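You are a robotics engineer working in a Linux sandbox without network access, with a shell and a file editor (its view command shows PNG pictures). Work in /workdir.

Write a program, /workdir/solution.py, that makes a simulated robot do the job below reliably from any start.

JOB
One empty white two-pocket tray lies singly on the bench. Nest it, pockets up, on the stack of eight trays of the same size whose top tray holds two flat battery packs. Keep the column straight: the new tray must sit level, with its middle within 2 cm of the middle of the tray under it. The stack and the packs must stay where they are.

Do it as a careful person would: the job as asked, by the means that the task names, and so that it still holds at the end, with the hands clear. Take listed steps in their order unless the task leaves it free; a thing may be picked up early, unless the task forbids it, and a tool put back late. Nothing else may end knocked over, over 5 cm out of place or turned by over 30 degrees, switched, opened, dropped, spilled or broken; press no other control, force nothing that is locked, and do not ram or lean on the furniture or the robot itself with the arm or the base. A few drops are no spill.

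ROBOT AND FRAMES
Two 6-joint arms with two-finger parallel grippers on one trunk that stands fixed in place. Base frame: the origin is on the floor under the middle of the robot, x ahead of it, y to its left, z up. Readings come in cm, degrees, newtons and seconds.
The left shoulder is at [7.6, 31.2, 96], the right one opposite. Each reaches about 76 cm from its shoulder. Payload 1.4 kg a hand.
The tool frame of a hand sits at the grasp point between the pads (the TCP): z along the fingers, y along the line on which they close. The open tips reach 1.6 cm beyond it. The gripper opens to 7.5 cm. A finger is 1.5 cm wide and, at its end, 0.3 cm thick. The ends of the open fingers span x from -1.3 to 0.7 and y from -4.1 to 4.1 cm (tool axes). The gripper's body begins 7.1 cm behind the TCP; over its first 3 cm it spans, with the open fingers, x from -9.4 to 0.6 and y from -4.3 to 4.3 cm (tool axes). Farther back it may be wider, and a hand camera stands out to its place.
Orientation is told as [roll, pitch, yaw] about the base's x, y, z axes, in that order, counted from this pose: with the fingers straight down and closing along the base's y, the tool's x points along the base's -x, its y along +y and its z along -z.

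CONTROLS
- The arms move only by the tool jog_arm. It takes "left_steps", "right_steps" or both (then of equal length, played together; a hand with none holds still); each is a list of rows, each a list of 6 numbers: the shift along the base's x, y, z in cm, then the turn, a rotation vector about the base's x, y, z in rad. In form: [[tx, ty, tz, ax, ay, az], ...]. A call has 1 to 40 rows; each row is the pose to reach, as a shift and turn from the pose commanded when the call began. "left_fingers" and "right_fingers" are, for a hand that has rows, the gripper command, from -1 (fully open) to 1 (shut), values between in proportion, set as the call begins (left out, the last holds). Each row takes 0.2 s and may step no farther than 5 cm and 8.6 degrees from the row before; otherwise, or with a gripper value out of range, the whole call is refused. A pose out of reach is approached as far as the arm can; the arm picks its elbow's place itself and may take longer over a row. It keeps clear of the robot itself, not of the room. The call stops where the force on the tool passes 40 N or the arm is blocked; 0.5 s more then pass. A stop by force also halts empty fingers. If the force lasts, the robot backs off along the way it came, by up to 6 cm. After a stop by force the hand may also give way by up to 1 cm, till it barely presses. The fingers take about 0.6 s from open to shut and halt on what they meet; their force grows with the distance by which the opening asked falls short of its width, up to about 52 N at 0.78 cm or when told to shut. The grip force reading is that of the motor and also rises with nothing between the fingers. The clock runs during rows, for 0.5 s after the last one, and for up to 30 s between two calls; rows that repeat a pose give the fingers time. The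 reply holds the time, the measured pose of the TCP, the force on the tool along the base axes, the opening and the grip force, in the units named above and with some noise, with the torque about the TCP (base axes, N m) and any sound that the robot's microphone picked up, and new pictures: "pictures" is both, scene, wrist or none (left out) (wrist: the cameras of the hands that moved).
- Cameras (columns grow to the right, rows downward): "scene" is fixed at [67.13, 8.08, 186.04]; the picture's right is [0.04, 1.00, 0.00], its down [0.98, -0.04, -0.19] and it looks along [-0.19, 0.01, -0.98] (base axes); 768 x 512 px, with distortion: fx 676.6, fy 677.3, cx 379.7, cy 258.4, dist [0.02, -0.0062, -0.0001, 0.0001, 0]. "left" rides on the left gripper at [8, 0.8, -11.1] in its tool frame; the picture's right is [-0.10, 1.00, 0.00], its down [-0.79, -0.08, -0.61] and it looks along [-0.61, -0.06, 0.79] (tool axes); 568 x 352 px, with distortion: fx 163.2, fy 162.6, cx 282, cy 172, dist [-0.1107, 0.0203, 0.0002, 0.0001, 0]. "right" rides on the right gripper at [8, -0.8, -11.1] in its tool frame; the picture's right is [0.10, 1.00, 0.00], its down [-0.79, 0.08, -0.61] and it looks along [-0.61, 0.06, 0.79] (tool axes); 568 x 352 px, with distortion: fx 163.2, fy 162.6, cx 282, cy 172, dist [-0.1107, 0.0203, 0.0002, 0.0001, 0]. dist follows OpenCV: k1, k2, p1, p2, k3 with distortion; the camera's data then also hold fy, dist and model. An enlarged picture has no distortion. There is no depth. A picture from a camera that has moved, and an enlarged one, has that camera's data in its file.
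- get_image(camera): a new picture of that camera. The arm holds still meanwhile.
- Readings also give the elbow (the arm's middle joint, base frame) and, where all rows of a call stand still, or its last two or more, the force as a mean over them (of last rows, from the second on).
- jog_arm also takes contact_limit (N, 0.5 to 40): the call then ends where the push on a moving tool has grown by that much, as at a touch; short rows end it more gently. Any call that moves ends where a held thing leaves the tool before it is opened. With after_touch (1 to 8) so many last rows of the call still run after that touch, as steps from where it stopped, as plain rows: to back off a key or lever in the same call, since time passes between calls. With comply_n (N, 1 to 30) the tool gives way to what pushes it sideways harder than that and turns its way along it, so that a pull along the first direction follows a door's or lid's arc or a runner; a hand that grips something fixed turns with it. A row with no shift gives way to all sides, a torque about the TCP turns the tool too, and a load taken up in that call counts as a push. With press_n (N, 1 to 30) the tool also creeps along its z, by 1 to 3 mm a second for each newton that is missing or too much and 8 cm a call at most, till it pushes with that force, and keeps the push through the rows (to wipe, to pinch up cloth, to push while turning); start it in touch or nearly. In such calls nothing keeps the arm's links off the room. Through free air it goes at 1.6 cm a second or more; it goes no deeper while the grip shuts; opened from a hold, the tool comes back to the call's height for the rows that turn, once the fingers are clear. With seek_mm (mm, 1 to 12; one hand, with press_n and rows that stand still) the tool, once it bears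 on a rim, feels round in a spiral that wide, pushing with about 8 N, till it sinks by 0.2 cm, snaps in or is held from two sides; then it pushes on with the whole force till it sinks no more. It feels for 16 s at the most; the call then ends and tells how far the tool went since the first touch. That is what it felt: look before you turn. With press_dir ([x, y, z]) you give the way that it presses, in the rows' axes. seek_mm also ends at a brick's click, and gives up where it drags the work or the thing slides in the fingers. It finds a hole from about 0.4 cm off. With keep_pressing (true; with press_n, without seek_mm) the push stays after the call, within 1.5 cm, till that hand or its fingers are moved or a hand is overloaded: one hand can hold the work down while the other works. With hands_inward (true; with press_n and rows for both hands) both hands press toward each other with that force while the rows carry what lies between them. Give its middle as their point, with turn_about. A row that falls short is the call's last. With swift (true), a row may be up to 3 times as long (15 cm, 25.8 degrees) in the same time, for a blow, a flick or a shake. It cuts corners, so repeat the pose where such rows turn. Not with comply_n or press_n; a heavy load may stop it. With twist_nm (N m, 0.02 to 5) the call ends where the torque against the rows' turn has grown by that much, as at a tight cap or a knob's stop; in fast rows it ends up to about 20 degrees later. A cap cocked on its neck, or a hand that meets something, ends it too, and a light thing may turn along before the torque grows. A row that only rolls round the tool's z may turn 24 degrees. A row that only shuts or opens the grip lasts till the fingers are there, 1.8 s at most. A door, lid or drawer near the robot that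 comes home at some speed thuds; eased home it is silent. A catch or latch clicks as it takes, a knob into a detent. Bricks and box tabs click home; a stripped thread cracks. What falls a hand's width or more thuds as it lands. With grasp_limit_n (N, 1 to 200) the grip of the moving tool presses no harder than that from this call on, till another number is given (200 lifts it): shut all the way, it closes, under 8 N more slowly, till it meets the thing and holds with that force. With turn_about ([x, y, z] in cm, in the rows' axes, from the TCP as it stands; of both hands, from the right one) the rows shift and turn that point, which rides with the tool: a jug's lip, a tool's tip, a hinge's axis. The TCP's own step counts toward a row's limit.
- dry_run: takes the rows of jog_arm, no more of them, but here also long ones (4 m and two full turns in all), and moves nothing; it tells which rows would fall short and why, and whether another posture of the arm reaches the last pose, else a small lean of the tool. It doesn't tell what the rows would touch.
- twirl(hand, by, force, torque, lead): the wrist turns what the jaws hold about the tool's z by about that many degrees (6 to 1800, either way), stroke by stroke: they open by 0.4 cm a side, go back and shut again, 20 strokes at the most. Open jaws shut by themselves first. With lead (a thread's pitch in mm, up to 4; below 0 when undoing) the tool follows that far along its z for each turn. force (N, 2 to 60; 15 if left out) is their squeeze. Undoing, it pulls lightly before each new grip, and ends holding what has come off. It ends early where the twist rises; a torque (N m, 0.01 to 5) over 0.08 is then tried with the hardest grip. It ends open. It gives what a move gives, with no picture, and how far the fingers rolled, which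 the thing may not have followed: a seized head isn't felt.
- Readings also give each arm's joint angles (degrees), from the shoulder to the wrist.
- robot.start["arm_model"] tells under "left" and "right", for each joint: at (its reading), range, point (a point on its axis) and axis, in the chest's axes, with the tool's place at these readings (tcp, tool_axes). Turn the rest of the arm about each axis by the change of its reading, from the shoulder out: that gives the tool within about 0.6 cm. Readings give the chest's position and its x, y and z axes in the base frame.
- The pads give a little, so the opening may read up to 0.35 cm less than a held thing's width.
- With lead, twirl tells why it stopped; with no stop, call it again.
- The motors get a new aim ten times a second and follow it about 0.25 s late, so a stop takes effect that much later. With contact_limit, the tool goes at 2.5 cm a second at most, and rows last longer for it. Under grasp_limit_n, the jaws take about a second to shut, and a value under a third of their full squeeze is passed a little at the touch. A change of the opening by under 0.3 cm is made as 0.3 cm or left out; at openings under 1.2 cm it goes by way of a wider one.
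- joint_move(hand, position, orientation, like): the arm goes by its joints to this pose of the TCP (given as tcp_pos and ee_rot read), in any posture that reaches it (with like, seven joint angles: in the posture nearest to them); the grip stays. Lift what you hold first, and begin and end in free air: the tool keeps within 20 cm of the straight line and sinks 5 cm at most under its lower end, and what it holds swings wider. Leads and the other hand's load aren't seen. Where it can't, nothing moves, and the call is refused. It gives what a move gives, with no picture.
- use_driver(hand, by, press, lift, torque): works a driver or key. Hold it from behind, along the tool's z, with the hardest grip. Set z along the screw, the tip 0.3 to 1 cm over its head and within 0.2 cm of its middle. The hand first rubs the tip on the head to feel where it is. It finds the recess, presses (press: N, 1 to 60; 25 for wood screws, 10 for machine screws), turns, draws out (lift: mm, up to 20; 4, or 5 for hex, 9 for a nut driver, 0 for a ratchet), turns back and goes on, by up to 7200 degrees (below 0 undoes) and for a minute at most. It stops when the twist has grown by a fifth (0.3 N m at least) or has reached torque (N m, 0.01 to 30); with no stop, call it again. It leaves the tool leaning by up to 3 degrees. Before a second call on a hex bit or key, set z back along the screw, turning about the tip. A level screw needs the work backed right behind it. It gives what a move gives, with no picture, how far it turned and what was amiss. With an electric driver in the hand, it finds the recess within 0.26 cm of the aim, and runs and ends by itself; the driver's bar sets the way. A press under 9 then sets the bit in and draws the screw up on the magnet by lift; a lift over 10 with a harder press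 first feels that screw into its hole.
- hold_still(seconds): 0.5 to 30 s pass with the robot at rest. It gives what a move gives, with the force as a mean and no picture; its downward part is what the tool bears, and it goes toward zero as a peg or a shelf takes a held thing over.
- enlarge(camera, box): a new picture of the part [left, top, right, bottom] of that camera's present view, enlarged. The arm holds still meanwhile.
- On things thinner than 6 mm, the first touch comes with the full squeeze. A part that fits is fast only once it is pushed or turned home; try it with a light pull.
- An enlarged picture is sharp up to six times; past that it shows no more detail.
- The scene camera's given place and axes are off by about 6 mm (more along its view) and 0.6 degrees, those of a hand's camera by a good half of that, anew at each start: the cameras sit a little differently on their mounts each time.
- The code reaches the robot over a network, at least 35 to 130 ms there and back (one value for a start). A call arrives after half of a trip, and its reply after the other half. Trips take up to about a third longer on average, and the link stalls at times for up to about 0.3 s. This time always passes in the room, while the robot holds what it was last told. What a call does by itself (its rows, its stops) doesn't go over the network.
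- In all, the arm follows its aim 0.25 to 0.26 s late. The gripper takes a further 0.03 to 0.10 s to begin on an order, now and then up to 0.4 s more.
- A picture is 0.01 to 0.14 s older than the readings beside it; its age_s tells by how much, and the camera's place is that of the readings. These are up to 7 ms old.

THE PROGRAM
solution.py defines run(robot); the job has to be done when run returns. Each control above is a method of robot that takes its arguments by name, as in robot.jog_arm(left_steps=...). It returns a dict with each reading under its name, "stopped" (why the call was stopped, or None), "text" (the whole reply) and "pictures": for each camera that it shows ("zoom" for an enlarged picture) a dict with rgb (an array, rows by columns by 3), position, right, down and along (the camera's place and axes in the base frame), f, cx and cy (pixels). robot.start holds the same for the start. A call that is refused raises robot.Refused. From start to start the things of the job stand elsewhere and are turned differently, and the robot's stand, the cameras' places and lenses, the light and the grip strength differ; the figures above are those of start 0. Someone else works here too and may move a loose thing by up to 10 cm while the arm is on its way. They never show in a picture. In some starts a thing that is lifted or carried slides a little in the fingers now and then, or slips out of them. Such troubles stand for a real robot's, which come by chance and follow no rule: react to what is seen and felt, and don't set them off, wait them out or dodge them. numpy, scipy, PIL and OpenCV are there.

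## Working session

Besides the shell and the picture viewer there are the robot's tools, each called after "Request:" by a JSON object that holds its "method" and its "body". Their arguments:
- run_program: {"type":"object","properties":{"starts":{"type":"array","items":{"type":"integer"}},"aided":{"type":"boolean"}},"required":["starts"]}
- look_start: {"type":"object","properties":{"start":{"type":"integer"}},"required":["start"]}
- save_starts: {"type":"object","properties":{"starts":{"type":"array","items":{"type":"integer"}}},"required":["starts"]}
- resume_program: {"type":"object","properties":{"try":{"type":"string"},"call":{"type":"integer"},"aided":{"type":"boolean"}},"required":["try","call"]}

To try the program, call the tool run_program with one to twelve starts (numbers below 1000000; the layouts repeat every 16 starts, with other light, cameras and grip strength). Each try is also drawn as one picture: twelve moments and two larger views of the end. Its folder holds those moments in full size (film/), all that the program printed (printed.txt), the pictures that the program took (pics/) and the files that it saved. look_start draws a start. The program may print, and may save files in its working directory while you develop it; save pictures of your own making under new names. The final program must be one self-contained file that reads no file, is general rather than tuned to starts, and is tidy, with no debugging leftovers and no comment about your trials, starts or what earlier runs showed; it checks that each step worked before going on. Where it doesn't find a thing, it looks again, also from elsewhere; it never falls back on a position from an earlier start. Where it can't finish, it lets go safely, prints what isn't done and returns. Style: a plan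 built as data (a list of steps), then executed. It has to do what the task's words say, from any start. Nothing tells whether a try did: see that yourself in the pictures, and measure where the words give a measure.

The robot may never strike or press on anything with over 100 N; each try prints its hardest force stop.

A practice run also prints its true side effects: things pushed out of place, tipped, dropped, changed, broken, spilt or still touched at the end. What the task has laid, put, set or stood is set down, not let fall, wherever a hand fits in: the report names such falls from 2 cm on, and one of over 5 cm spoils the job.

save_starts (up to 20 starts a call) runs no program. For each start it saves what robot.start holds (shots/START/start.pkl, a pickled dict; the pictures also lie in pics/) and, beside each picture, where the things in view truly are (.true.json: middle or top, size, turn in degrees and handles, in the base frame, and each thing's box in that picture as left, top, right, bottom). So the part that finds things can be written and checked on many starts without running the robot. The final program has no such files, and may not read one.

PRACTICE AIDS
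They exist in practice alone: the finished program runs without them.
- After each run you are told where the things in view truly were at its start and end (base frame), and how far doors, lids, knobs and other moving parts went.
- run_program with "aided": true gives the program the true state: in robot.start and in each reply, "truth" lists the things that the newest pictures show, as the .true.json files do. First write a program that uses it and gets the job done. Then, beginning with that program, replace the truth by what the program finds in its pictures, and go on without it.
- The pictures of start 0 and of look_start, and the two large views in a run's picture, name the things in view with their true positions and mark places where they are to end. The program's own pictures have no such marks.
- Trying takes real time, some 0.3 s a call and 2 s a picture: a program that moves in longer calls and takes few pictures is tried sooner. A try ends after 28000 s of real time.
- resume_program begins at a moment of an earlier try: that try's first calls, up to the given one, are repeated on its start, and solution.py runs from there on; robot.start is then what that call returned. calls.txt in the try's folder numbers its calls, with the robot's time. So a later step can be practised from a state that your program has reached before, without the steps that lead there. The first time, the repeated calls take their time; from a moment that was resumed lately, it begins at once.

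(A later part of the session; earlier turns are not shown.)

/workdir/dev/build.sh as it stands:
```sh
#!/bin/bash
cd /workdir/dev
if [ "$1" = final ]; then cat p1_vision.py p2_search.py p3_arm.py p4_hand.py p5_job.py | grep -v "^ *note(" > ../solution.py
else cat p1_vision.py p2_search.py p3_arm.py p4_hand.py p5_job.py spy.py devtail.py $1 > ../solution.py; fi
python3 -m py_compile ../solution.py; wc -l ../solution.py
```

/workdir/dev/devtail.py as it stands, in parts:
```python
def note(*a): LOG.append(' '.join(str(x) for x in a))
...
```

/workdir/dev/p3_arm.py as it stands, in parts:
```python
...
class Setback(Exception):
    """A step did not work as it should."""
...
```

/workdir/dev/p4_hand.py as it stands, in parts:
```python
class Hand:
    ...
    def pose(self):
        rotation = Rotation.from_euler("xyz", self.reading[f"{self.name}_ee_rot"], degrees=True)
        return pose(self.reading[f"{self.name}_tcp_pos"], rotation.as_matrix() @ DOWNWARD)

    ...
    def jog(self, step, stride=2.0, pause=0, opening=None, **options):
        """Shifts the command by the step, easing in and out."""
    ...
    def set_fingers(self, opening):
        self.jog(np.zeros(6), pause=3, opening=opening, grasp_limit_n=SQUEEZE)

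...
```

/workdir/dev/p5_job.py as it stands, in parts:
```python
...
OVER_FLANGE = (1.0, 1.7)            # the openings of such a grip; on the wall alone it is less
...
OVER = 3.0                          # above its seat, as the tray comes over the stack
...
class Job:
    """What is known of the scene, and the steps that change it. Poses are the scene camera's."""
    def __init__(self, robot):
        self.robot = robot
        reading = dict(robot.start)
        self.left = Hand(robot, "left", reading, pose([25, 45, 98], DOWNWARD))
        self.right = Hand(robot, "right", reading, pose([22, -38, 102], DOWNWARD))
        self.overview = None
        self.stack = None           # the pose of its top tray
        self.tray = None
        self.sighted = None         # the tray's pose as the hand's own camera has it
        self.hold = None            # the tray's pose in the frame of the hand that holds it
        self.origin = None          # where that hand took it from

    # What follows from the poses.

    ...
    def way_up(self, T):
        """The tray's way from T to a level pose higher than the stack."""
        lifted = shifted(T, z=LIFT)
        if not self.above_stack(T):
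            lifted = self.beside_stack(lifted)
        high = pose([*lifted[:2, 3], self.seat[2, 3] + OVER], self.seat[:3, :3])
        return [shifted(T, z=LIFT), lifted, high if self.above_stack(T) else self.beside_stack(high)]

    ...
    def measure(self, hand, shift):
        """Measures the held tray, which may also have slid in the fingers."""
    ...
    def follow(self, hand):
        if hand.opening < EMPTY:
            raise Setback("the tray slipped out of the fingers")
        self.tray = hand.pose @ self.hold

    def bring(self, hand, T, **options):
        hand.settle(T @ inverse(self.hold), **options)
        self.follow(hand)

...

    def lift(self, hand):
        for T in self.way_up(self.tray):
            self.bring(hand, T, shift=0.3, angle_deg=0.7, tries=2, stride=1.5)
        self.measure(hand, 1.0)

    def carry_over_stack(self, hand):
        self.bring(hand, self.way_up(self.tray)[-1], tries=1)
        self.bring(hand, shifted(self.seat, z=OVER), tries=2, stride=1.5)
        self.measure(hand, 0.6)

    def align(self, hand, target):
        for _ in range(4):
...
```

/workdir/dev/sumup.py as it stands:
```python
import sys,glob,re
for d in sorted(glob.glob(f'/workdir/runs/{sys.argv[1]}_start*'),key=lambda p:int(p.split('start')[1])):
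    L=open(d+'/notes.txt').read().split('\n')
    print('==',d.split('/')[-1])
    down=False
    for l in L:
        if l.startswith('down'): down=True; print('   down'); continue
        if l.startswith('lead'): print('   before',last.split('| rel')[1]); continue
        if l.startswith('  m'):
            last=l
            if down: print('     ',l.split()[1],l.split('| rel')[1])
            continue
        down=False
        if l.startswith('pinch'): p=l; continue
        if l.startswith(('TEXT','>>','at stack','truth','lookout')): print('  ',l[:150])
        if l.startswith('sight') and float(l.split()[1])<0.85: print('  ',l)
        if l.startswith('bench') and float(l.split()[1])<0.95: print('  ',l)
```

```bash
cd /workdir && python3 dev/sumup.py 018 | cut -c1-150; grep -h -E "^pinch" runs/018_start*/notes.txt | cut -c1-90; grep -h "^  m" runs/018_start1[05]/notes.txt | cut -c1-150
```

```text
== 018_start10
   truth [50.6, 17.8, 76.8] 0 [76.0, 77.7]
   sight 0.83 3 -0.12 -0.01 0.06 0.12 -0.02 0.12
   before  0.02 -0.13 0.84 -0.20 0.36 0.02 | [55.4, -18.8, 88.2] -2 [87.2, 89.2] 1.15
   down
      35  -0.10 -0.18 -0.01 -0.11 0.08 -0.09 | [55.3, -18.9, 87.3] -2 [86.4, 88.3] 1.15
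   at stack 1.0 5 -0.15 -0.18 -0.01 -0.25 -0.09 -0.06 [0. 0.]
   truth [55.2, -18.9, 87.3] -2 [86.4, 88.2]
   >> The tray is nested on the stack.
== 018_start13
   truth [57.2, 24.8, 76.8] 0 [76.0, 77.7]
   TEXT 39 stopped in row 7 (left hand): the held thing left the tool; the commanded pose is now the measured one []
   >> Could not carry the tray into the right hand's reach: stopped in row 7 (left hand): the held thing left the tool; the commanded pose is now the 
   truth [54.9, 18.5, 76.8] 0 [76.0, 77.7]
   truth [50.3, 11.2, 76.8] -2 [76.0, 77.7]
   sight 0.78 1 0.73 0.09 0.17 0.16 -0.53 0.37
   before  0.03 0.08 1.09 0.02 -0.24 -0.03 | [55.4, -18.6, 88.4] -2 [87.5, 89.3] 0.84
   down
      39  -0.12 -0.07 0.13 0.07 -0.38 -0.35 | [55.3, -18.8, 87.4] -2 [86.5, 88.4] 0.84
   at stack 1.0 5 -0.12 -0.07 0.00 -0.22 -0.22 -0.38 [0. 0.]
   truth [55.3, -18.8, 87.3] -2 [86.4, 88.2]
   >> The tray is nested on the stack.
== 018_start14
   truth [50.3, 22.1, 76.8] 0 [76.0, 77.7]
   truth [51.2, 11.7, 76.8] -2 [76.0, 77.7]
   sight 0.83 3 -0.02 -0.05 -0.00 -0.05 0.02 -0.07
   before  0.03 0.05 1.03 -0.04 -0.01 0.09 | [55.4, -18.6, 88.3] -2 [87.4, 89.2] 1.15
   down
      37  -0.27 -0.08 0.15 -0.03 0.44 -0.26 | [55.1, -18.8, 87.5] -2 [86.5, 88.5] 1.15
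      37  -0.26 -0.08 0.13 -0.03 0.45 -0.26 | [55.1, -18.8, 87.5] -2 [86.4, 88.5] 1.15
      37  -0.07 0.10 0.02 -0.05 0.05 0.23 | [55.3, -18.6, 87.3] -2 [86.4, 88.3] 1.15
   at stack 1.0 5 -0.08 0.10 0.00 0.26 -0.11 0.15 [0. 0.]
   truth [55.3, -18.6, 87.3] -2 [86.4, 88.2]
   >> The tray is nested on the stack.
== 018_start15
   truth [68.5, 27.7, 76.8] 0 [76.0, 77.7]
   truth [56.3, 11.5, 76.8] -2 [76.0, 77.7]
   sight 0.83 3 0.18 -0.19 -0.13 -0.32 0.10 -0.25
   sight 0.78 2 0.03 0.07 0.27 0.10 -0.77 0.27
   before  -0.00 -0.10 1.16 0.26 -0.35 -0.08 | [60.4, -18.8, 88.5] -2 [87.5, 89.4] 1.12
   down
      39  -0.13 -0.19 0.39 0.11 -0.47 -0.24 | [60.3, -18.9, 87.7] -2 [86.7, 88.6] 1.12
      39  -0.03 -0.21 0.19 -0.76 -0.22 -0.29 | [60.4, -18.9, 87.5] -2 [86.4, 88.5] 1.12
      39  0.06 -0.00 0.14 -0.60 -0.08 -0.43 | [60.5, -18.7, 87.4] -2 [86.4, 88.5] 1.12
      39  0.03 0.00 0.09 -0.25 0.00 -0.12 | [60.5, -18.7, 87.4] -2 [86.4, 88.3] 1.12
   at stack 1.0 5 0.01 -0.00 0.01 -0.24 -0.31 -0.00 [0. 0.]
   truth [60.4, -18.7, 87.3] -2 [86.4, 88.2]
   >> The tray is nested on the stack.
pinch 0.9 0.84 32.3 off 0.07 0.05 0.72 -0.05 -0.16 0.01 lead -0.16 -0.07 -0.40 -0.47 0.27 
pinch 0.6 1.15 27.8 off 0.07 0.21 0.47 0.36 -0.29 -0.02 lead -0.16 -0.23 -0.69 -0.88 0.40 
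pinch 0.4 1.15 21.7 off 0.35 0.34 0.40 0.70 -0.74 -0.19 lead -0.44 -0.36 -1.15 -1.22 0.85 
pinch 0.9 0.84 37.0 off -0.01 -0.06 0.85 -0.11 0.21 0.14 lead -0.06 -0.07 -0.17 -0.09 0.25
pinch 0.6 0.86 38.3 off 0.06 -0.14 0.47 -0.21 0.11 0.04 lead -0.13 0.01 -0.24 0.02 0.34 -0
pinch 0.3 0.86 36.3 off 0.21 -0.14 0.17 -0.32 -0.19 0.13 lead -0.28 0.01 -0.43 0.13 0.64 -
pinch 0.0 1.16 25.2 off 0.22 -0.16 -0.13 -0.21 -0.09 0.03 lead -0.29 0.03 -0.43 0.02 0.54 
pinch -0.2 1.18 23.9 off 0.46 -0.24 -0.18 -0.13 -0.69 0.12 lead -0.53 0.11 -0.93 -0.06 1.1
pinch 0.9 0.86 37.0 off -0.04 -0.00 0.72 0.32 -0.35 -0.30 lead -0.13 0.03 -0.24 0.24 0.48 
pinch 0.6 1.16 23.3 off -0.12 0.04 0.27 0.53 -0.05 -0.20 lead -0.05 -0.01 -0.27 0.03 0.19 
pinch 0.4 1.18 23.3 off 0.24 0.04 0.25 0.40 -0.95 0.10 lead -0.41 -0.01 -0.78 0.16 1.08 -0
pinch 0.9 0.86 34.8 off 0.06 0.07 0.89 0.36 -0.14 0.42 lead -0.02 -0.14 -0.38 -0.43 0.83 0
pinch 0.6 1.18 23.2 off 0.05 0.36 0.61 0.95 -0.30 0.57 lead -0.01 -0.43 -0.67 -1.02 0.99 0
pinch 0.4 1.18 22.7 off 0.25 0.50 0.58 1.29 -0.78 0.43 lead -0.21 -0.57 -1.18 -1.36 1.47 0
pinch 0.9 0.86 36.2 off -0.23 0.05 0.66 -0.27 0.31 -0.06 lead 0.01 0.00 -0.14 0.19 0.11 -0
pinch 0.6 0.86 25.1 off -0.13 -0.05 0.39 -0.27 0.21 -0.16 lead -0.09 0.10 -0.17 0.19 0.21 
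pinch 0.3 0.86 35.8 off -0.09 -0.05 0.08 -0.27 0.11 -0.15 lead -0.13 0.10 -0.16 0.19 0.31 
pinch 0.0 1.15 25.6 off -0.03 0.00 -0.28 -0.17 0.21 0.04 lead -0.19 0.05 -0.10 0.09 0.21 -
pinch -0.2 1.15 22.5 off 0.19 -0.01 -0.31 -0.27 -0.39 0.08 lead -0.41 0.06 -0.60 0.19 0.81
pinch 0.9 0.86 34.7 off 0.01 -0.13 0.68 -0.24 -0.12 -0.04 lead -0.21 -0.11 -0.51 -0.60 0.4
pinch 0.6 1.15 21.7 off 0.07 0.01 0.37 0.04 -0.32 0.05 lead -0.27 -0.25 -0.92 -0.89 0.61 0
pinch 0.4 1.15 27.6 off 0.27 0.20 0.36 0.41 -0.69 -0.16 lead -0.47 -0.44 -1.41 -1.26 0.99 
pinch 0.9 0.85 40.0 off -0.24 0.06 0.77 0.06 0.51 0.34 lead -0.06 0.11 -0.33 0.12 0.13 0.0
pinch 0.6 0.85 39.5 off -0.25 0.10 0.36 0.16 0.51 0.24 lead -0.05 0.07 -0.34 0.02 0.13 0.1
pinch 0.3 1.15 24.8 off -0.27 0.10 0.03 0.16 0.61 0.34 lead -0.03 0.07 -0.41 0.01 0.03 0.0
pinch 0.1 1.15 24.9 off -0.10 0.11 -0.10 0.14 0.01 0.44 lead -0.20 0.06 -0.82 0.02 0.63 -0
pinch 0.9 1.12 25.3 off -0.08 -0.09 0.77 -0.26 0.37 -0.37 lead 0.02 -0.07 -0.30 -0.09 0.00
pinch 0.7 1.12 25.5 off -0.02 -0.03 0.67 0.03 0.27 -0.42 lead -0.04 -0.13 -0.59 -0.38 0.11
  m 38 0.1 chg 0.43 0.32 0.37 1.23 -1.80 0.39 | rel -5.37 36.87 3.42 1.41 -1.85 0.14 | [51.2, 18.2, 90.6] -2 [88.8, 92.4] 1.15
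  m 35 0.15 chg -0.39 0.28 -0.01 0.18 0.26 0.58 | rel -0.74 0.09 2.23 -0.11 1.40 0.49 | [54.6, -18.6, 89.6] -1 [88.3, 90.9] 1.15
  m 35 0.13 chg 0.02 -0.07 0.10 0.07 -0.15 -0.11 | rel 0.04 -0.17 0.99 0.12 -0.11 -0.34 | [55.4, -18.9, 88.4] -2 [87.4, 89.3] 1.15
  m 35 0.13 chg -0.03 -0.02 0.00 -0.01 0.08 -0.04 | rel 0.02 -0.13 0.84 -0.20 0.36 0.02 | [55.4, -18.8, 88.2] -2 [87.2, 89.2] 1.15
  m 35 0.13 chg 0.06 -0.07 0.13 -0.02 -0.28 -0.01 | rel -0.10 -0.18 -0.01 -0.11 0.08 -0.09 | [55.3, -18.9, 87.3] -2 [86.4, 88.3] 1.15
  m 40 0.14 chg -0.24 0.34 -0.13 0.25 -1.36 0.88 | rel -5.25 30.53 3.01 0.55 -1.31 0.91 | [56.1, 11.9, 90.5] -1 [89.1, 91.9] 1.12
  m 40 0.13 chg 0.07 0.55 0.14 0.87 1.41 0.58 | rel -0.14 0.44 2.58 0.76 2.30 0.51 | [60.3, -18.3, 89.9] -1 [88.1, 91.7] 1.12
  m 39 0.13 chg 0.00 -0.06 0.05 0.22 -0.14 -0.04 | rel -0.00 -0.10 1.16 0.26 -0.35 -0.08 | [60.4, -18.8, 88.5] -2 [87.5, 89.4] 1.12
  m 39 0.13 chg 0.05 -0.21 0.17 -0.09 -0.47 -0.27 | rel -0.13 -0.19 0.39 0.11 -0.47 -0.24 | [60.3, -18.9, 87.7] -2 [86.7, 88.6] 1.12
  m 39 0.13 chg -0.00 -0.07 0.15 -0.62 -0.36 -0.20 | rel -0.03 -0.21 0.19 -0.76 -0.22 -0.29 | [60.4, -18.9, 87.5] -2 [86.4, 88.5] 1.12
  m 39 0.13 chg -0.01 -0.13 0.04 -0.08 -0.19 -0.44 | rel 0.06 -0.00 0.14 -0.60 -0.08 -0.43 | [60.5, -18.7, 87.4] -2 [86.4, 88.5] 1.12
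  m 39 0.13 chg -0.06 -0.05 -0.08 -0.04 0.20 -0.44 | rel 0.03 0.00 0.09 -0.25 0.00 -0.12 | [60.5, -18.7, 87.4] -2 [86.4, 88.3] 1.12
```

```bash
cd /workdir && tail -18 runs/018_start13/notes.txt | cut -c1-170; awk '$1>=118 && ($2=="R")' runs/018_start13/texts.txt | cut -c1-150 | head -24
```

```text
sight 0.92 3 0.82 -0.07 -0.10 0.00 0.12 -0.44
pinch 0.9 0.86 34.8 off 0.06 0.07 0.89 0.36 -0.14 0.42 lead -0.02 -0.14 -0.38 -0.43 0.83 0.65
pinch 0.6 1.18 23.2 off 0.05 0.36 0.61 0.95 -0.30 0.57 lead -0.01 -0.43 -0.67 -1.02 0.99 0.50
pinch 0.4 1.18 22.7 off 0.25 0.50 0.58 1.29 -0.78 0.43 lead -0.21 -0.57 -1.18 -1.36 1.47 0.64
sight 0.78 1 0.73 0.09 0.17 0.16 -0.53 0.37
  m 40 0.14 chg 0.25 0.30 -0.52 1.37 0.77 0.23 | rel -5.65 30.23 2.89 1.78 0.37 0.36 | [50.7, 11.6, 90.2] -1 [88.7, 91.7] 0.84
  m 38 0.14 chg 0.53 -0.74 0.09 -1.24 -0.65 0.27 | rel 0.36 -0.78 2.74 -1.23 -0.01 0.10 | [55.8, -19.5, 90.0] -2 [88.8, 91.2] 0.84
  m 38 0.12 chg 0.05 -0.19 0.01 0.03 -0.19 -0.25 | rel 0.11 -0.12 1.26 0.29 -0.50 -0.24 | [55.5, -18.9, 88.6] -2 [87.6, 89.6] 0.84
  m 39 0.12 chg -0.01 0.06 -0.04 -0.03 -0.01 0.06 | rel -0.07 0.17 0.69 -0.05 0.57 0.20 | [55.3, -18.6, 88.0] -2 [86.9, 89.1] 0.84
  m 38 0.12 chg 0.01 0.10 0.01 -0.01 0.07 0.14 | rel -0.11 0.15 1.00 -0.11 0.03 0.40 | [55.3, -18.6, 88.3] -1 [87.4, 89.2] 0.84
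  m 39 0.12 chg -0.04 -0.02 0.01 0.04 -0.09 -0.03 | rel 0.03 0.08 1.09 0.02 -0.24 -0.03 | [55.4, -18.6, 88.4] -2 [87.5, 89.3] 0.84
lead 0.65 0.01 0.57 0.53 -1.51 0.74
down
  m 39 0.12 chg 0.02 0.09 0.04 0.05 -0.14 0.17 | rel -0.12 -0.07 0.13 0.07 -0.38 -0.35 | [55.3, -18.8, 87.4] -2 [86.5, 88.4] 0.84
stack 46 5 55.34 -18.11 86.47 0.23 -0.03 -1.98 [0. 0.]
at stack 1.0 5 -0.12 -0.07 0.00 -0.22 -0.22 -0.38 [0. 0.]
truth [55.3, -18.8, 87.3] -2 [86.4, 88.2]
>> The tray is nested on the stack.
118 R n=1 -0.02 0.31 -0.21 0.15 0.27 -0.21 |  | None | [39.02, -18.11, 89.78] [3.9, -29.7, 83.3] [2.7, -1.1, -0.1] 0.84
119 R n=1 -0.03 0.00 -0.21 -0.25 0.23 0.15 |  | None | [39.09, -18.06, 89.76] [3.7, -29.7, 83.5] [1.0, -1.6, 0.6] 0.84
120 R n=1 -0.10 -0.05 -0.19 -0.23 0.40 0.04 |  | None | [39.04, -18.06, 89.73] [3.8, -29.7, 83.5] [1.7, 0.0, 0.4] 0.84
122 R n=1 -0.09 0.07 -0.12 -0.28 0.51 0.24 |  | None | [38.86, -18.05, 89.58] [4.4, -29.5, 83.3] [-2.0, -1.0, 0.0] 0.84
123 R n=1 0.09 0.06 0.03 -0.14 -0.03 0.15 |  | None | [38.81, -17.94, 89.5] [4.4, -29.5, 83.6] [-4.9, -1.3, -1.7] 0.84
124 R n=1 0.14 -0.05 0.11 -0.14 -0.03 -0.15 |  | None | [38.9, -17.89, 89.5] [5.0, -29.3, 83.3] [-3.4, 0.0, -1.7] 0.84
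125 R n=1 0.05 -0.10 0.11 0.00 -0.58 -0.15 |  | None | [38.91, -17.92, 89.51] [5.0, -29.3, 83.3] [-1.0, 0.1, -1.4] 0.84
127 R n=1 0.04 -0.11 0.14 0.03 -0.57 -0.20 |  | None | [39.05, -17.98, 89.48] [4.5, -29.3, 83.2] [4.0, 0.1, -0.4] 0.84
128 R n=1 -0.10 -0.05 0.17 0.08 -0.13 0.14 |  | None | [38.99, -17.98, 89.62] [4.2, -29.4, 83.4] [4.7, 0.6, 0.0] 0.84
129 R n=1 -0.04 -0.05 0.03 0.02 0.14 0.09 |  | None | [39.01, -18.08, 89.64] [4.2, -29.4, 83.3] [-1.4, 1.4, -2.0] 0.84
130 R n=1 -0.06 0.05 0.01 0.02 0.14 0.19 |  | None | [38.85, -18.05, 89.63] [4.3, -29.3, 83.7] [0.3, -0.3, -2.1] 0.84
132 R n=1 0.10 -0.04 -0.01 0.11 -0.03 -0.40 |  | None | [38.92, -18.07, 89.64] [4.2, -29.3, 83.6] [2.5, 0.2, 1.6] 0.84
133 R n=1 0.03 -0.02 -0.02 0.12 0.05 -0.25 |  | None | [38.93, -18.09, 89.66] [4.2, -29.3, 83.6] [3.6, 1.0, 0.0] 0.84
134 R n=1 0.02 0.00 -0.04 0.12 0.05 -0.25 |  | None | [38.89, -18.1, 89.66] [4.5, -29.3, 83.0] [2.0, -0.3, -0.6] 0.84
135 R n=1 0.06 0.01 -0.04 0.09 -0.21 0.20 |  | None | [39.02, -17.99, 89.66] [4.1, -29.4, 83.4] [4.2, 0.7, -0.8] 0.84
137 R n=3 0.00 0.00 -0.80 0.00 0.00 0.00 |  | None | [39.02, -18.07, 89.11] [3.7, -29.6, 83.4] [3.8, 0.9, 0.9] 0.84
138 R n=4 -0.68 -0.09 -0.80 -0.54 1.75 -0.71 |  | None | [38.84, -18.07, 88.65] [4.1, -29.4, 82.9] [-1.0, 0.4, 0.4] 0.84
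140 R n=1 -0.15 -0.00 0.01 0.01 -0.24 -0.53 |  | None | [38.86, -18.08, 88.45] [3.9, -29.5, 82.9] [4.3, 0.7, 2.0] 0.84
141 R n=4 0.00 0.00 0.00 0.00 0.00 0.00 |  | None | [38.83, -18.06, 88.45] [4.0, -29.5, 82.7] [1.5, -0.7, 1.1] 3.65
142 R n=2 0.00 0.00 3.50 0.00 0.00 0.00 |  | None | [38.62, -18.06, 91.48] [4.5, -29.3, 82.5] [-2.8, -1.3, -3.6] 3.65
143 R n=2 -3.00 0.00 2.00 0.00 0.00 0.00 |  | None | [36.15, -18.11, 93.8] [3.7, -29.8, 82.6] [5.7, -0.3, 1.4] 3.65
144 R n=18 -14.15 -19.89 8.20 -24.45 21.84 -81.52 |  | None | [21.61, -37.87, 102.0] [0.3, 0.2, 0.5] [-1.0, 0.2, -1.4] 3.65
```

```bash
cd /workdir && awk '$1>=88 && $1<=116 && ($2=="R")' runs/018_start13/texts.txt | cut -c1-150
```

```text
88 R n=1 0.06 -0.48 -0.47 -0.53 0.39 -1.09 |  | None | [33.33, 10.82, 80.15] [5.0, -27.7, 83.0] [-1.0, -1.0, 2.1] 3.59
89 R n=1 0.16 0.03 0.24 -0.01 -0.38 -0.07 |  | None | [33.5, 10.66, 80.15] [5.0, -27.6, 82.8] [-3.1, -1.3, 0.7] 3.59
91 R n=2 0.83 0.24 -2.13 0.09 -0.28 -0.31 |  | None | [33.96, 10.62, 77.93] [5.0, -26.9, 82.2] [-3.8, -4.1, 2.0] 3.59
92 R n=1 0.37 0.28 0.09 0.78 -0.37 0.30 |  | None | [34.58, 10.94, 78.1] [4.5, -27.9, 82.3] [-5.4, -4.6, 2.3] 3.59
93 R n=1 -0.25 -0.04 -0.08 -0.15 0.20 0.43 |  | None | [34.52, 11.08, 78.15] [4.3, -28.0, 82.7] [-0.3, 0.3, 0.9] 3.59
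94 R n=1 -0.19 -0.18 -0.13 -0.23 0.39 0.12 |  | None | [34.46, 11.02, 78.07] [4.2, -28.0, 82.9] [2.7, 3.3, 0.5] 3.59
95 R n=4 0.00 0.00 0.00 0.00 0.00 0.00 |  | None | [34.39, 10.97, 78.01] [4.6, -28.1, 83.1] [-1.5, -0.4, 1.5] 0.86
96 R n=4 0.00 0.00 0.00 0.00 0.00 0.00 |  | None | [34.4, 10.97, 78.01] [4.6, -28.1, 83.1] [-0.8, -0.9, 1.8] 3.55
97 R n=1 0.00 0.00 -0.30 0.00 0.00 0.00 |  | None | [34.41, 11.07, 77.92] [4.5, -28.3, 83.2] [-0.6, -0.7, 2.1] 3.55
98 R n=1 0.00 0.00 -0.21 0.00 0.00 0.00 |  | None | [34.45, 11.07, 77.77] [4.5, -28.3, 83.1] [-0.7, -0.5, 1.6] 3.55
99 R n=1 0.00 0.00 -0.06 0.00 0.00 0.00 |  | None | [34.37, 11.12, 77.73] [4.5, -28.2, 83.2] [-2.9, -3.9, 2.7] 3.55
100 R n=4 0.00 0.00 0.00 0.00 0.00 0.00 |  | None | [34.38, 11.26, 77.73] [4.5, -28.7, 83.3] [-3.4, -3.0, 1.1] 1.18
101 R n=4 0.00 0.00 0.00 0.00 0.00 0.00 |  | None | [34.44, 11.2, 77.73] [4.5, -28.7, 83.3] [-2.2, -1.4, 1.8] 3.57
102 R n=1 0.00 0.00 -0.20 0.00 0.00 0.00 |  | None | [34.45, 11.19, 77.71] [4.5, -28.7, 83.2] [-1.0, -1.7, 2.8] 3.57
103 R n=1 0.00 0.00 -0.18 0.00 0.00 0.00 |  | None | [34.41, 11.22, 77.69] [4.5, -28.7, 83.3] [-1.8, -3.2, 3.4] 3.55
104 R n=1 0.00 0.00 -0.16 0.00 0.00 0.00 |  | None | [34.43, 11.2, 77.69] [4.5, -28.7, 83.3] [-1.5, -0.9, 3.9] 3.55
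105 R n=4 0.00 0.00 0.00 0.00 0.00 0.00 |  | None | [34.58, 11.4, 77.7] [4.0, -29.1, 83.4] [1.6, 1.3, 2.8] 1.18
107 R n=2 0.00 -0.00 2.00 -0.00 -0.00 0.00 |  | None | [34.4, 10.86, 77.86] [5.3, -27.9, 82.5] [2.4, 2.5, -0.9] 1.16
108 R n=2 0.18 0.54 1.84 1.05 -1.28 0.28 |  | None | [33.8, 10.5, 78.73] [6.0, -26.9, 82.5] [1.3, 0.1, -3.1] 1.16
109 R n=2 0.78 0.90 0.97 1.97 -2.02 -0.04 |  | None | [34.62, 11.49, 79.86] [4.0, -29.3, 83.3] [2.1, 1.5, -1.7] 0.86
110 R n=8 -0.03 -0.23 11.29 0.27 0.21 0.56 |  | None | [34.84, 11.6, 90.94] [4.1, -29.3, 83.5] [0.5, 0.2, -4.0] 0.84
111 R n=1 -0.25 -0.34 0.21 0.26 0.12 0.32 |  | None | [34.73, 11.32, 91.69] [3.8, -30.0, 84.1] [-2.4, -1.1, -1.6] 0.84
113 R n=1 -0.02 0.16 -0.21 -1.79 -0.32 -0.36 |  | None | [34.65, 11.51, 92.28] [2.6, -29.5, 84.6] [-3.5, -4.5, -2.5] 0.84
114 R n=21 4.85 -30.38 -0.80 -1.18 0.67 -0.28 |  | None | [39.45, -18.55, 91.1] [3.7, -27.5, 83.6] [1.4, 1.0, -0.9] 0.84
115 R n=1 0.05 -0.32 0.38 0.71 -0.50 0.20 |  | None | [39.34, -18.9, 91.31] [4.0, -28.2, 83.5] [2.4, 2.1, -2.0] 0.84
```

```bash
cd /workdir/dev && python3 - <<'E'
s=open('p5_job.py').read()
s=s.replace('''    def lift(self, hand):
        for T in self.way_up(self.tray):
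            self.bring(hand, T, shift=0.3, angle_deg=0.7, tries=2, stride=1.5)
        self.measure(hand, 1.0)
''','''    def lift(self, hand):
        """Lifts the tray clear, and higher only if the grip has held or no better one is to be had."""
        *low, high = self.way_up(self.tray)
        for T in low:
            self.bring(hand, T, shift=0.3, angle_deg=0.7, tries=2, stride=1.5)
        if hand.opening < OVER_FLANGE[0] and self.regrips_left:
            self.regrips_left -= 1
            raise Setback("the flange slid out of the grip")
        self.bring(hand, high, shift=0.3, angle_deg=0.7, tries=2, stride=1.5)
        self.measure(hand, 1.0)
''').replace('''        self.origin = None          # where that hand took it from
''','''        self.origin = None          # where that hand took it from
        self.regrips_left = 2
''')
open('p5_job.py','w').write(s)
E
cat > drop.py <<'E'
_carry = Job.carry_over_stack
CASES = {(50.6, 17.8): (1.5, 3.0, 6), (48.4, 18.3): (-2, 10.0, 0), (44.7, 19.7): (-3, 15.0, 0), (53.5, 15.6): (-4, 21.0, 0)}
def carry_over_stack(self, hand):
    if getattr(self, 'dropped', False): return _carry(self, hand)
    self.dropped = True
    c = [x for x in self.robot.start['truth'] if x['name'] == 'side tray'][0]['centre']
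    x, y, yaw = CASES[min(CASES, key=lambda k: np.hypot(k[0] - c[0], k[1] - c[1]))]
    self.bring(hand, self.way_up(self.tray)[-1], tries=1)
    self.bring(hand, self.seat @ pose([x, y, OVER], yaw=np.radians(yaw)), tries=2, stride=1.5)
    hand.set_fingers(2.0); hand.jog(np.array([0, 0, 1.0, 0, 0, 0])); hand.set_fingers(0)
    self.follow(hand)
    note('still held?', hand.opening)
Job.carry_over_stack = carry_over_stack
E
./build.sh drop.py
```

```text
967 ../solution.py
```

Request:
{"method": "run_program", "body": {"starts": [10,3,5,9], "aided": true}}

```text
start 10: the program ran to its end; ended at 133 s after 109 calls; force stops 0; side effects: none; picture: runs/019_start10/film.png
truly, at the start (base frame, cm): side tray middle [50.6, 17.8, 76.8], turned -90.0 degrees; left tray middle [55.4, -18.7, 85.9], turned -92.0 degrees; plain battery pack middle [44.6, -17.2, 85.7], turned -92.0 degrees; laid tape strip middle [48.4, -22.5, 86.0], turned -92.0 degrees; lead of pack b one zero two middle [50.7, -24.8, 85.6], turned to -0.8 degrees (shut 0.0, open 90.0); battery tray middle [55.4, -18.7, 84.6], turned -92.0 degrees; battery tray middle [55.3, -18.7, 83.3], turned -92.0 degrees; battery tray middle [55.4, -18.7, 82.0], turned -92.0 degrees; battery tray middle [55.3, -18.7, 80.7], turned -92.0 degrees; battery tray middle [55.2, -18.7, 79.4], turned -91.0 degrees; battery tray middle [55.1, -18.7, 78.1], turned -92.0 degrees; battery tray middle [55.2, -18.7, 76.8], turned -92.0 degrees; plain battery pack middle [61.0, -19.3, 85.7], turned -92.0 degrees; laid tape strip middle [64.8, -24.6, 86.0], turned -92.0 degrees; lead of pack b one zero one middle [67.0, -26.9, 85.6], turned to -0.8 degrees (shut 0.0, open 90.0)
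truly, at the end (base frame, cm): side tray middle [55.2, -18.8, 87.3], turned -92.0 degrees; left tray middle [55.4, -18.7, 85.9], turned -92.0 degrees; laid tape strip middle [48.4, -22.5, 86.0], turned -92.0 degrees; plain battery pack middle [44.6, -17.1, 85.7], turned -92.0 degrees; battery tray middle [55.4, -18.7, 84.6], turned -92.0 degrees; battery tray middle [55.3, -18.7, 83.3], turned -92.0 degrees; battery tray middle [55.4, -18.7, 82.0], turned -92.0 degrees; large tray middle [57.9, -48.1, 79.5], turned -88.0 degrees; battery tray middle [55.3, -18.7, 80.7], turned -92.0 degrees; large battery tray middle [57.8, -48.0, 78.1], turned -87.0 degrees; battery tray middle [55.2, -18.7, 79.4], turned -92.0 degrees
truly, parts that move: lead of pack b one zero two turns from 0 (shut) to 90 (open) degrees: -0.8 at the start, -0.8 to -0.8 on the way, -0.8 at the end; lead of pack b one zero one turns from 0 (shut) to 90 (open) degrees: -0.8 at the start, -0.8 to -0.8 on the way, -0.8 at the end
Could not reach for the tray: the tray is no longer where it was seen.
Could not carry it over the stack: the tray slipped out of the fingers.
The tray is nested on the stack.

start 3: the program ran to its end; ended at 126 s after 103 calls; force stops 0; side effects: none; picture: runs/019_start3/film.png
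truly, at the start (base frame, cm): side tray middle [48.4, 18.3, 76.8], turned -90.0 degrees; left tray middle [55.4, -18.7, 85.9], turned -92.0 degrees; plain battery pack middle [44.6, -17.2, 85.7], turned -92.0 degrees; laid tape strip middle [48.4, -22.5, 86.0], turned -92.0 degrees; lead of pack b one zero two middle [50.7, -24.8, 85.6], turned to -0.8 degrees (shut 0.0, open 90.0); battery tray middle [55.4, -18.7, 84.6], turned -92.0 degrees; battery tray middle [55.3, -18.7, 83.3], turned -92.0 degrees; battery tray middle [55.4, -18.7, 82.0], turned -92.0 degrees; battery tray middle [55.3, -18.7, 80.7], turned -92.0 degrees; battery tray middle [55.2, -18.7, 79.4], turned -91.0 degrees; battery tray middle [55.1, -18.7, 78.1], turned -92.0 degrees; plain battery pack middle [61.0, -19.3, 85.7], turned -92.0 degrees; battery tray middle [55.2, -18.7, 76.8], turned -92.0 degrees
truly, at the end (base frame, cm): side tray middle [55.2, -18.8, 87.3], turned -92.0 degrees; left tray middle [55.4, -18.7, 85.9], turned -92.0 degrees; laid tape strip middle [48.4, -22.5, 86.0], turned -92.0 degrees; plain battery pack middle [44.6, -17.2, 85.7], turned -92.0 degrees; battery tray middle [55.4, -18.7, 84.6], turned -92.0 degrees; battery tray middle [55.3, -18.7, 83.3], turned -92.0 degrees; battery tray middle [55.4, -18.7, 82.0], turned -92.0 degrees; large tray middle [57.9, -48.1, 79.5], turned -88.0 degrees; battery tray middle [55.3, -18.7, 80.7], turned -92.0 degrees; large battery tray middle [57.8, -48.0, 78.1], turned -87.0 degrees; battery tray middle [55.2, -18.7, 79.4], turned -91.0 degrees
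truly, parts that move: lead of pack b one zero two turns from 0 (shut) to 90 (open) degrees: -0.8 at the start, -0.9 to -0.8 on the way, -0.9 at the end; lead of pack b one zero one turns from 0 (shut) to 90 (open) degrees: -0.8 at the start, -0.9 to -0.8 on the way, -0.9 at the end
Could not carry it over the stack: the tray slipped out of the fingers.
The tray is nested on the stack.

start 5: the program ran to its end; ended at 331 s after 217 calls; force stops 0; side effects: none; picture: runs/019_start5/film.png
truly, at the start (base frame, cm): side tray middle [44.7, 19.7, 76.8], turned -90.0 degrees; left tray middle [50.4, -18.7, 85.9], turned -92.0 degrees; plain battery pack middle [39.6, -17.1, 85.7], turned -92.0 degrees; laid tape strip middle [43.4, -22.5, 86.0], turned -92.0 degrees; lead of pack b one zero two middle [45.7, -24.8, 85.6], turned to -0.8 degrees (shut 0.0, open 90.0); battery tray middle [50.4, -18.7, 84.6], turned -92.0 degrees; battery tray middle [50.3, -18.7, 83.3], turned -92.0 degrees; battery tray middle [50.4, -18.7, 82.0], turned -92.0 degrees; battery tray middle [50.3, -18.7, 80.7], turned -92.0 degrees; battery tray middle [50.2, -18.7, 79.4], turned -91.0 degrees; battery tray middle [50.2, -18.7, 78.1], turned -92.0 degrees; battery tray middle [50.2, -18.7, 76.8], turned -92.0 degrees; plain battery pack middle [56.0, -19.3, 85.7], turned -92.0 degrees; laid tape strip middle [59.8, -24.6, 86.0], turned -92.0 degrees; lead of pack b one zero one middle [62.0, -26.9, 85.6], turned to -0.8 degrees (shut 0.0, open 90.0)
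truly, at the end (base frame, cm): side tray middle [46.8, -0.3, 83.7], turned -91.0 degrees; left tray middle [50.4, -18.7, 85.9], turned -91.0 degrees; laid tape strip middle [43.4, -22.5, 86.0], turned -92.0 degrees; lead of pack b one zero two middle [45.7, -24.8, 85.6], turned to -1.0 degrees (shut 0.0, open 90.0); plain battery pack middle [39.6, -17.2, 85.7], turned -92.0 degrees; battery tray middle [50.4, -18.7, 84.6], turned -92.0 degrees; battery tray middle [50.3, -18.7, 83.3], turned -92.0 degrees; large tray middle [52.9, -48.1, 79.5], turned -88.0 degrees; battery tray middle [50.4, -18.7, 82.0], turned -92.0 degrees; large battery tray middle [52.8, -48.0, 78.1], turned -87.0 degrees; battery tray middle [50.3, -18.7, 80.7], turned -92.0 degrees; large battery tray middle [52.7, -48.0, 76.8], turned -87.0 degrees; battery tray middle [50.2, -18.7, 79.4], turned -91.0 degrees; battery tray middle [50.2, -18.7, 78.1], turned -91.0 degrees; plain battery pack middle [56.0, -19.3, 85.7], turned -92.0 degrees; battery tray middle [50.2, -18.7, 76.8], turned -91.0 degrees
truly, parts that move: lead of pack b one zero two turns from 0 (shut) to 90 (open) degrees: -0.8 at the start, -1 to -0.8 on the way, -1 at the end; lead of pack b one zero one turns from 0 (shut) to 90 (open) degrees: -0.8 at the start, -1 to -0.8 on the way, -1 at the end
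Could not carry it over the stack: the tray slipped out of the fingers.
Could not carry the tray into the right hand's reach: stopped in row 2 (left hand): the held thing left the tool; the commanded pose is now the measured one.
Could not reach for the tray: the tray is no longer where it was seen.
Could not reach for the tray: the tray is no longer where it was seen.
Could not reach for the tray: the tray is no longer where it was seen.
Could not reach for the tray: the tray is no longer where it was seen.
Could not reach for the tray: the tray is no longer where it was seen.
Could not reach for the tray: the tray is no longer where it was seen.
Could not reach for the tray: the tray is no longer where it was seen.
Could not reach for the tray: the tray is no longer where it was seen.
Not done: the tray is not nested on the stack.

start 9: the program ran to its end; ended at 401 s after 286 calls; force stops 0; side effects: none; picture: runs/019_start9/film.png
truly, at the start (base frame, cm): side tray middle [53.5, 15.6, 76.8], turned -90.0 degrees; left tray middle [60.4, -23.7, 85.9], turned -92.0 degrees; plain battery pack middle [49.6, -22.2, 85.7], turned -92.0 degrees; laid tape strip middle [53.4, -27.5, 86.0], turned -92.0 degrees; lead of pack b one zero two middle [55.7, -29.8, 85.6], turned to -0.8 degrees (shut 0.0, open 90.0); battery tray middle [60.4, -23.7, 84.6], turned -92.0 degrees; battery tray middle [60.3, -23.7, 83.3], turned -92.0 degrees; battery tray middle [60.4, -23.7, 82.0], turned -92.0 degrees; battery tray middle [60.3, -23.7, 80.7], turned -92.0 degrees; battery tray middle [60.2, -23.7, 79.4], turned -91.0 degrees; battery tray middle [60.1, -23.7, 78.1], turned -92.0 degrees; battery tray middle [60.2, -23.7, 76.8], turned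 -92.0 degrees; plain battery pack middle [66.0, -24.3, 85.7], turned -92.0 degrees; laid tape strip middle [69.8, -29.6, 86.0], turned -92.0 degrees
truly, at the end (base frame, cm): side tray middle [56.9, 6.3, 76.8], turned -91.0 degrees; left tray middle [60.5, -23.8, 85.9], turned -91.0 degrees; plain battery pack middle [49.7, -22.3, 85.7], turned -91.0 degrees; laid tape strip middle [53.5, -27.6, 86.0], turned -91.0 degrees; lead of pack b one zero two middle [55.8, -29.9, 85.6], turned to -0.9 degrees (shut 0.0, open 90.0)
truly, parts that move: lead of pack b one zero two turns from 0 (shut) to 90 (open) degrees: -0.8 at the start, -0.9 to -0.8 on the way, -0.9 at the end; lead of pack b one zero one turns from 0 (shut) to 90 (open) degrees: -0.8 at the start, -0.9 to -0.8 on the way, -0.9 at the end
Could not carry it over the stack: the tray slipped out of the fingers.
Could not reach for the tray: the tray is no longer where it was seen.
Could not reach for the tray: the tray is no longer where it was seen.
Could not reach for the tray: the tray is no longer where it was seen.
Could not reach for the tray: the tray is no longer where it was seen.
Could not reach for the tray: the tray is no longer where it was seen.
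Could not carry the tray into the right hand's reach: stopped in row 3 (left hand): the held thing left the tool; the commanded pose is now the measured one.
Could not lift the tray: the flange slid out of the grip.
Could not lift the tray: stopped in row 5 (right hand): the held thing left the tool; the commanded pose is now the measured one.
Not done: the tray is not nested on the stack.
```

```bash
cd /workdir && cut -c1-150 runs/019_start5/notes.txt | sed -n '9,42p'; echo; cut -c1-150 runs/019_start9/notes.txt | sed -n '9,90p'
```

```text
sight 1.0 2 0.48 0.18 0.12 0.09 -0.51 -0.12
  m 41 0.11 chg -0.17 0.22 -1.11 2.17 2.54 0.24 | rel -7.13 38.73 1.66 2.47 2.28 0.24 | [44.6, 20.1, 89.3] -2 [86.9, 91.8] 0.87
>> Could not carry it over the stack: the tray slipped out of the fingers.
stack 34 4 49.33 -18.21 84.90 0.40 1.52 -2.42 [0.11 0.12]
at stack 0.74 4 0.00 0.00 -1.29 0.03 0.10 -0.01 [0.11 0.12]
at stack 0.96 5 -4.12 16.21 -2.93 -39.51 -0.71 -0.16 [0. 0.]
truth [46.8, -1.8, 84.3] -2 [75.7, 93.0]
sight 0.93 2 -0.07 0.71 -1.61 0.74 5.08 2.54
sight 1.0 2 0.71 0.01 0.04 0.07 -0.40 -0.30
pinch 0.9 0.87 35.2 off -0.18 0.19 0.65 0.50 0.18 -0.12 lead 0.11 0.09 0.02 -0.09 0.22 -0.12
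pinch 0.6 0.87 29.1 off -0.13 0.13 0.20 0.31 0.01 -0.10 lead 0.06 0.15 -0.40 0.10 0.40 -0.14
pinch 0.3 1.16 22.1 off -0.06 0.10 -0.14 0.10 0.23 0.02 lead -0.01 0.18 -0.36 0.31 0.17 -0.26
pinch 0.1 1.16 27.0 off 0.21 0.05 -0.23 -0.45 -0.44 0.12 lead -0.28 0.23 -0.84 0.87 0.84 -0.36
sight 1.0 2 0.42 -0.06 -0.18 0.48 -0.75 -0.08
TEXT 78 stopped in row 2 (left hand): the held thing left the tool; the commanded pose is now the measured one []
>> Could not carry the tray into the right hand's reach: stopped in row 2 (left hand): the held thing left the tool; the commanded pose is now the mea
stack 34 4 49.33 -18.23 84.89 0.45 1.45 -2.12 [0.11 0.12]
at stack 0.74 4 -0.00 -0.00 -1.28 0.01 0.09 -0.00 [0.11 0.12]
at stack 0.96 5 -4.07 17.72 -3.62 -35.81 -0.65 -0.12 [0. 0.]
truth [46.8, -0.3, 83.7] -1 [75.6, 91.7]
sight 0.67 3 -0.11 0.72 -1.72 0.43 4.43 2.76
>> Could not reach for the tray: the tray is no longer where it was seen.
stack 34 4 49.33 -18.23 84.89 0.44 1.45 -2.12 [0.11 0.12]
at stack 0.74 4 -0.00 -0.00 -1.28 0.01 0.09 -0.00 [0.11 0.12]
at stack 0.96 5 -4.07 17.72 -3.62 -35.81 -0.65 -0.12 [0. 0.]
truth [46.8, -0.3, 83.7] -1 [75.6, 91.7]
sight 0.67 3 -0.09 0.87 -1.62 1.40 4.26 2.57
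>> Could not reach for the tray: the tray is no longer where it was seen.
stack 34 4 49.33 -18.23 84.89 0.45 1.44 -2.12 [0.11 0.12]
at stack 0.74 4 -0.00 -0.00 -1.28 0.01 0.10 -0.00 [0.11 0.12]
at stack 0.98 5 -4.07 17.72 -3.62 -35.81 -0.65 -0.12 [0. 0.]
truth [46.8, -0.3, 83.7] -1 [75.6, 91.7]
sight 0.79 3 -0.04 1.42 -0.68 -3.19 10.37 -0.12
sight 0.43 1 0.87 0.21 -0.27 0.78 -0.39 0.30

pinch 0.1 1.13 26.2 off 0.51 0.58 0.22 1.39 -0.68 0.18 lead -0.36 -0.57 -1.35 -1.27 0.84 -0.17
sight 0.8 1 1.14 0.10 0.37 0.09 -1.64 0.71
  m 42 0.1 chg 0.90 0.32 0.05 0.08 -2.41 0.09 | rel -7.17 39.41 3.83 0.65 -2.65 -0.32 | [54.5, 15.8, 91.4] -2 [89.7, 93.2] 1.13
>> Could not carry it over the stack: the tray slipped out of the fingers.
stack 37 5 60.77 -26.33 85.61 -0.16 0.70 -2.20 [0.14 0.14]
at stack 0.78 4 -0.00 1.67 -1.28 -0.02 -0.35 -0.00 [0.12 0.16]
at stack 1.0 5 -2.86 22.95 -4.71 -29.74 -0.63 -0.12 [0. 0.]
truth [58.2, -1.9, 82.6] -2 [75.6, 89.5]
sight 0.69 3 -1.40 -0.66 0.82 -2.44 1.06 4.52
>> Could not reach for the tray: the tray is no longer where it was seen.
stack 37 5 60.77 -26.34 85.61 -0.17 0.70 -2.20 [0.14 0.14]
at stack 0.78 4 -0.00 1.68 -1.28 0.00 -0.35 -0.00 [0.12 0.16]
at stack 1.0 5 -2.87 22.95 -4.70 -29.73 -0.63 -0.12 [0. 0.]
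truth [58.2, -1.9, 82.6] -2 [75.6, 89.5]
sight 0.69 3 -1.43 -0.58 0.90 -2.66 1.14 4.07
>> Could not reach for the tray: the tray is no longer where it was seen.
stack 37 5 60.77 -26.33 85.60 -0.16 0.70 -2.20 [0.14 0.14]
at stack 0.78 4 -0.00 1.67 -1.28 -0.00 -0.34 -0.01 [0.12 0.16]
at stack 1.0 5 -2.86 22.95 -4.71 -29.74 -0.64 -0.12 [0. 0.]
truth [58.2, -1.9, 82.6] -2 [75.6, 89.5]
sight 0.69 3 -1.41 -0.61 0.83 -2.58 1.09 4.38
>> Could not reach for the tray: the tray is no longer where it was seen.
stack 37 5 60.77 -26.33 85.60 -0.15 0.69 -2.20 [0.14 0.14]
at stack 0.78 4 -0.00 1.67 -1.28 -0.02 -0.34 -0.00 [0.12 0.16]
at stack 1.0 5 -2.87 22.94 -4.71 -29.75 -0.63 -0.12 [0. 0.]
truth [58.2, -1.9, 82.6] -2 [75.6, 89.5]
sight 0.69 3 -1.41 -0.69 0.82 -2.34 0.85 4.51
>> Could not reach for the tray: the tray is no longer where it was seen.
stack 37 5 60.77 -26.33 85.60 -0.17 0.71 -2.20 [0.14 0.14]
at stack 0.78 4 -0.00 1.67 -1.28 -0.03 -0.35 -0.01 [0.12 0.16]
at stack 1.0 5 -2.86 22.95 -4.71 -29.73 -0.65 -0.13 [0. 0.]
truth [58.2, -1.9, 82.6] -2 [75.6, 89.5]
sight 0.71 3 -1.45 -0.81 0.84 -2.64 0.76 4.47
>> Could not reach for the tray: the tray is no longer where it was seen.
stack 37 5 60.77 -26.34 85.61 -0.16 0.69 -2.20 [0.14 0.14]
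at stack 0.78 4 -0.00 1.67 -1.28 0.00 -0.33 -0.00 [0.12 0.16]
at stack 1.0 5 -2.87 22.95 -4.71 -29.74 -0.62 -0.12 [0. 0.]
truth [58.2, -1.9, 82.6] -2 [75.6, 89.5]
sight 0.75 3 -1.40 -0.85 0.78 -2.09 0.30 5.15
sight 1.0 2 0.19 0.35 -0.44 0.54 0.92 0.15
pinch 0.9 1.19 26.0 off 0.44 -0.20 1.49 -0.65 -0.63 -0.06 lead -0.43 0.79 -2.64 2.29 1.91 0.25
pinch 0.7 1.22 28.2 off 0.96 -0.31 1.38 -1.09 -1.67 0.28 lead -0.95 0.90 -3.07 2.72 2.96 -0.08
sight 0.88 2 0.88 -0.01 -0.06 -0.09 0.30 -0.36
TEXT 149 stopped in row 3 (left hand): the held thing left the tool; the commanded pose is now the measured one []
>> Could not carry the tray into the right hand's reach: stopped in row 3 (left hand): the held thing left the tool; the commanded pose is now the mea
stack 46 5 60.90 -24.72 85.61 -0.21 0.30 -1.68 [0.13 0.15]
bench 1.0 5 58.98 0.82 76.41 -0.64 0.11 -1.53 [0. 0.]
truth [58.4, 1.8, 76.9] -1 [76.0, 77.8]
sight 1.0 3 -1.43 1.23 0.08 -3.74 1.19 4.30
sight 1.0 2 0.20 0.64 -0.01 0.53 -0.26 0.51
pinch 0.9 0.84 35.3 off 0.05 0.11 0.68 0.41 -0.02 -0.00 lead 0.02 0.19 -0.24 0.27 0.13 0.34
pinch 0.6 0.87 25.6 off 0.02 0.16 0.16 0.50 0.08 0.19 lead 0.05 0.14 -0.39 0.18 0.03 0.15
pinch 0.3 1.16 24.7 off 0.03 0.18 -0.10 0.40 0.08 0.19 lead 0.04 0.12 -0.43 0.28 0.03 0.15
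pinch 0.1 1.16 25.5 off 0.09 0.17 -0.29 0.52 -0.12 0.20 lead -0.02 0.13 -0.80 0.17 0.23 0.14
sight 1.0 2 0.19 0.08 -0.10 0.12 0.08 -0.37
stack 46 5 60.90 -24.72 85.61 -0.21 0.32 -1.68 [0.13 0.15]
bench 1.0 5 55.82 5.15 76.28 -0.36 -0.13 -1.43 [0. 0.]
truth [55.2, 6.1, 76.8] -1 [76.0, 77.7]
sight 1.0 3 -0.70 -0.76 -1.18 -1.40 3.00 0.02
sight 0.92 3 0.51 0.03 -0.04 0.05 0.09 -0.30
pinch 0.9 0.84 34.7 off 0.04 0.02 0.74 0.18 0.01 0.11 lead 0.33 -0.24 0.32 0.16 -0.52 -0.48
pinch 0.6 0.84 33.8 off 0.37 0.32 0.63 0.94 -0.65 0.17 lead -0.00 -0.54 -0.46 -0.60 0.14 -0.54
pinch 0.3 1.16 22.4 off 0.38 0.37 0.20 1.04 -0.65 0.07 lead -0.01 -0.59 -0.42 -0.70 0.14 -0.44
pinch 0.1 1.16 24.3 off 0.64 0.46 0.16 1.31 -1.19 -0.12 lead -0.27 -0.68 -0.95 -0.98 0.68 -0.25
sight 1.0 2 1.43 0.23 0.31 0.13 -1.30 0.10
>> Could not lift the tray: the flange slid out of the grip.
stack 46 5 60.90 -24.72 85.61 -0.21 0.31 -1.68 [0.13 0.15]
bench 1.0 5 56.70 5.17 76.29 -0.38 -0.10 -1.55 [0. 0.]
truth [56.1, 6.1, 76.8] -1 [76.0, 77.7]
sight 1.0 3 -0.66 -0.66 -1.11 -1.18 2.96 0.01
sight 0.92 3 0.47 -0.05 -0.06 -0.04 0.17 -0.30
pinch 0.9 0.84 34.5 off -0.05 -0.03 0.79 -0.03 0.24 0.29 lead 0.22 -0.20 0.07 0.15 -0.21 -0.22
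pinch 0.6 0.84 34.6 off 0.20 0.22 0.54 0.56 0.03 0.40 lead -0.03 -0.45 -0.40 -0.43 0.00 -0.33
pinch 0.3 1.16 22.1 off 0.33 0.28 0.14 0.64 -0.16 0.30 lead -0.16 -0.51 -0.49 -0.52 0.18 -0.23
pinch 0.1 1.16 22.0 off 0.67 0.54 0.09 1.31 -0.80 0.26 lead -0.50 -0.77 -0.98 -1.19 0.83 -0.19
sight 1.0 2 1.40 0.22 0.08 -0.01 -0.85 0.20
TEXT 277 stopped in row 5 (right hand): the held thing left the tool; the commanded pose is now the measured one []
>> Could not lift the tray: stopped in row 5 (right hand): the held thing left the tool; the commanded pose is now the measured one.
stack 46 5 60.90 -24.72 85.61 -0.21 0.31 -1.68 [0.13 0.15]
bench 1.0 5 57.54 5.37 76.32 -0.48 -0.06 -1.44 [0. 0.]
truth [56.9, 6.3, 76.8] -1 [76.0, 77.7]
>> Not done: the tray is not nested on the stack.
```

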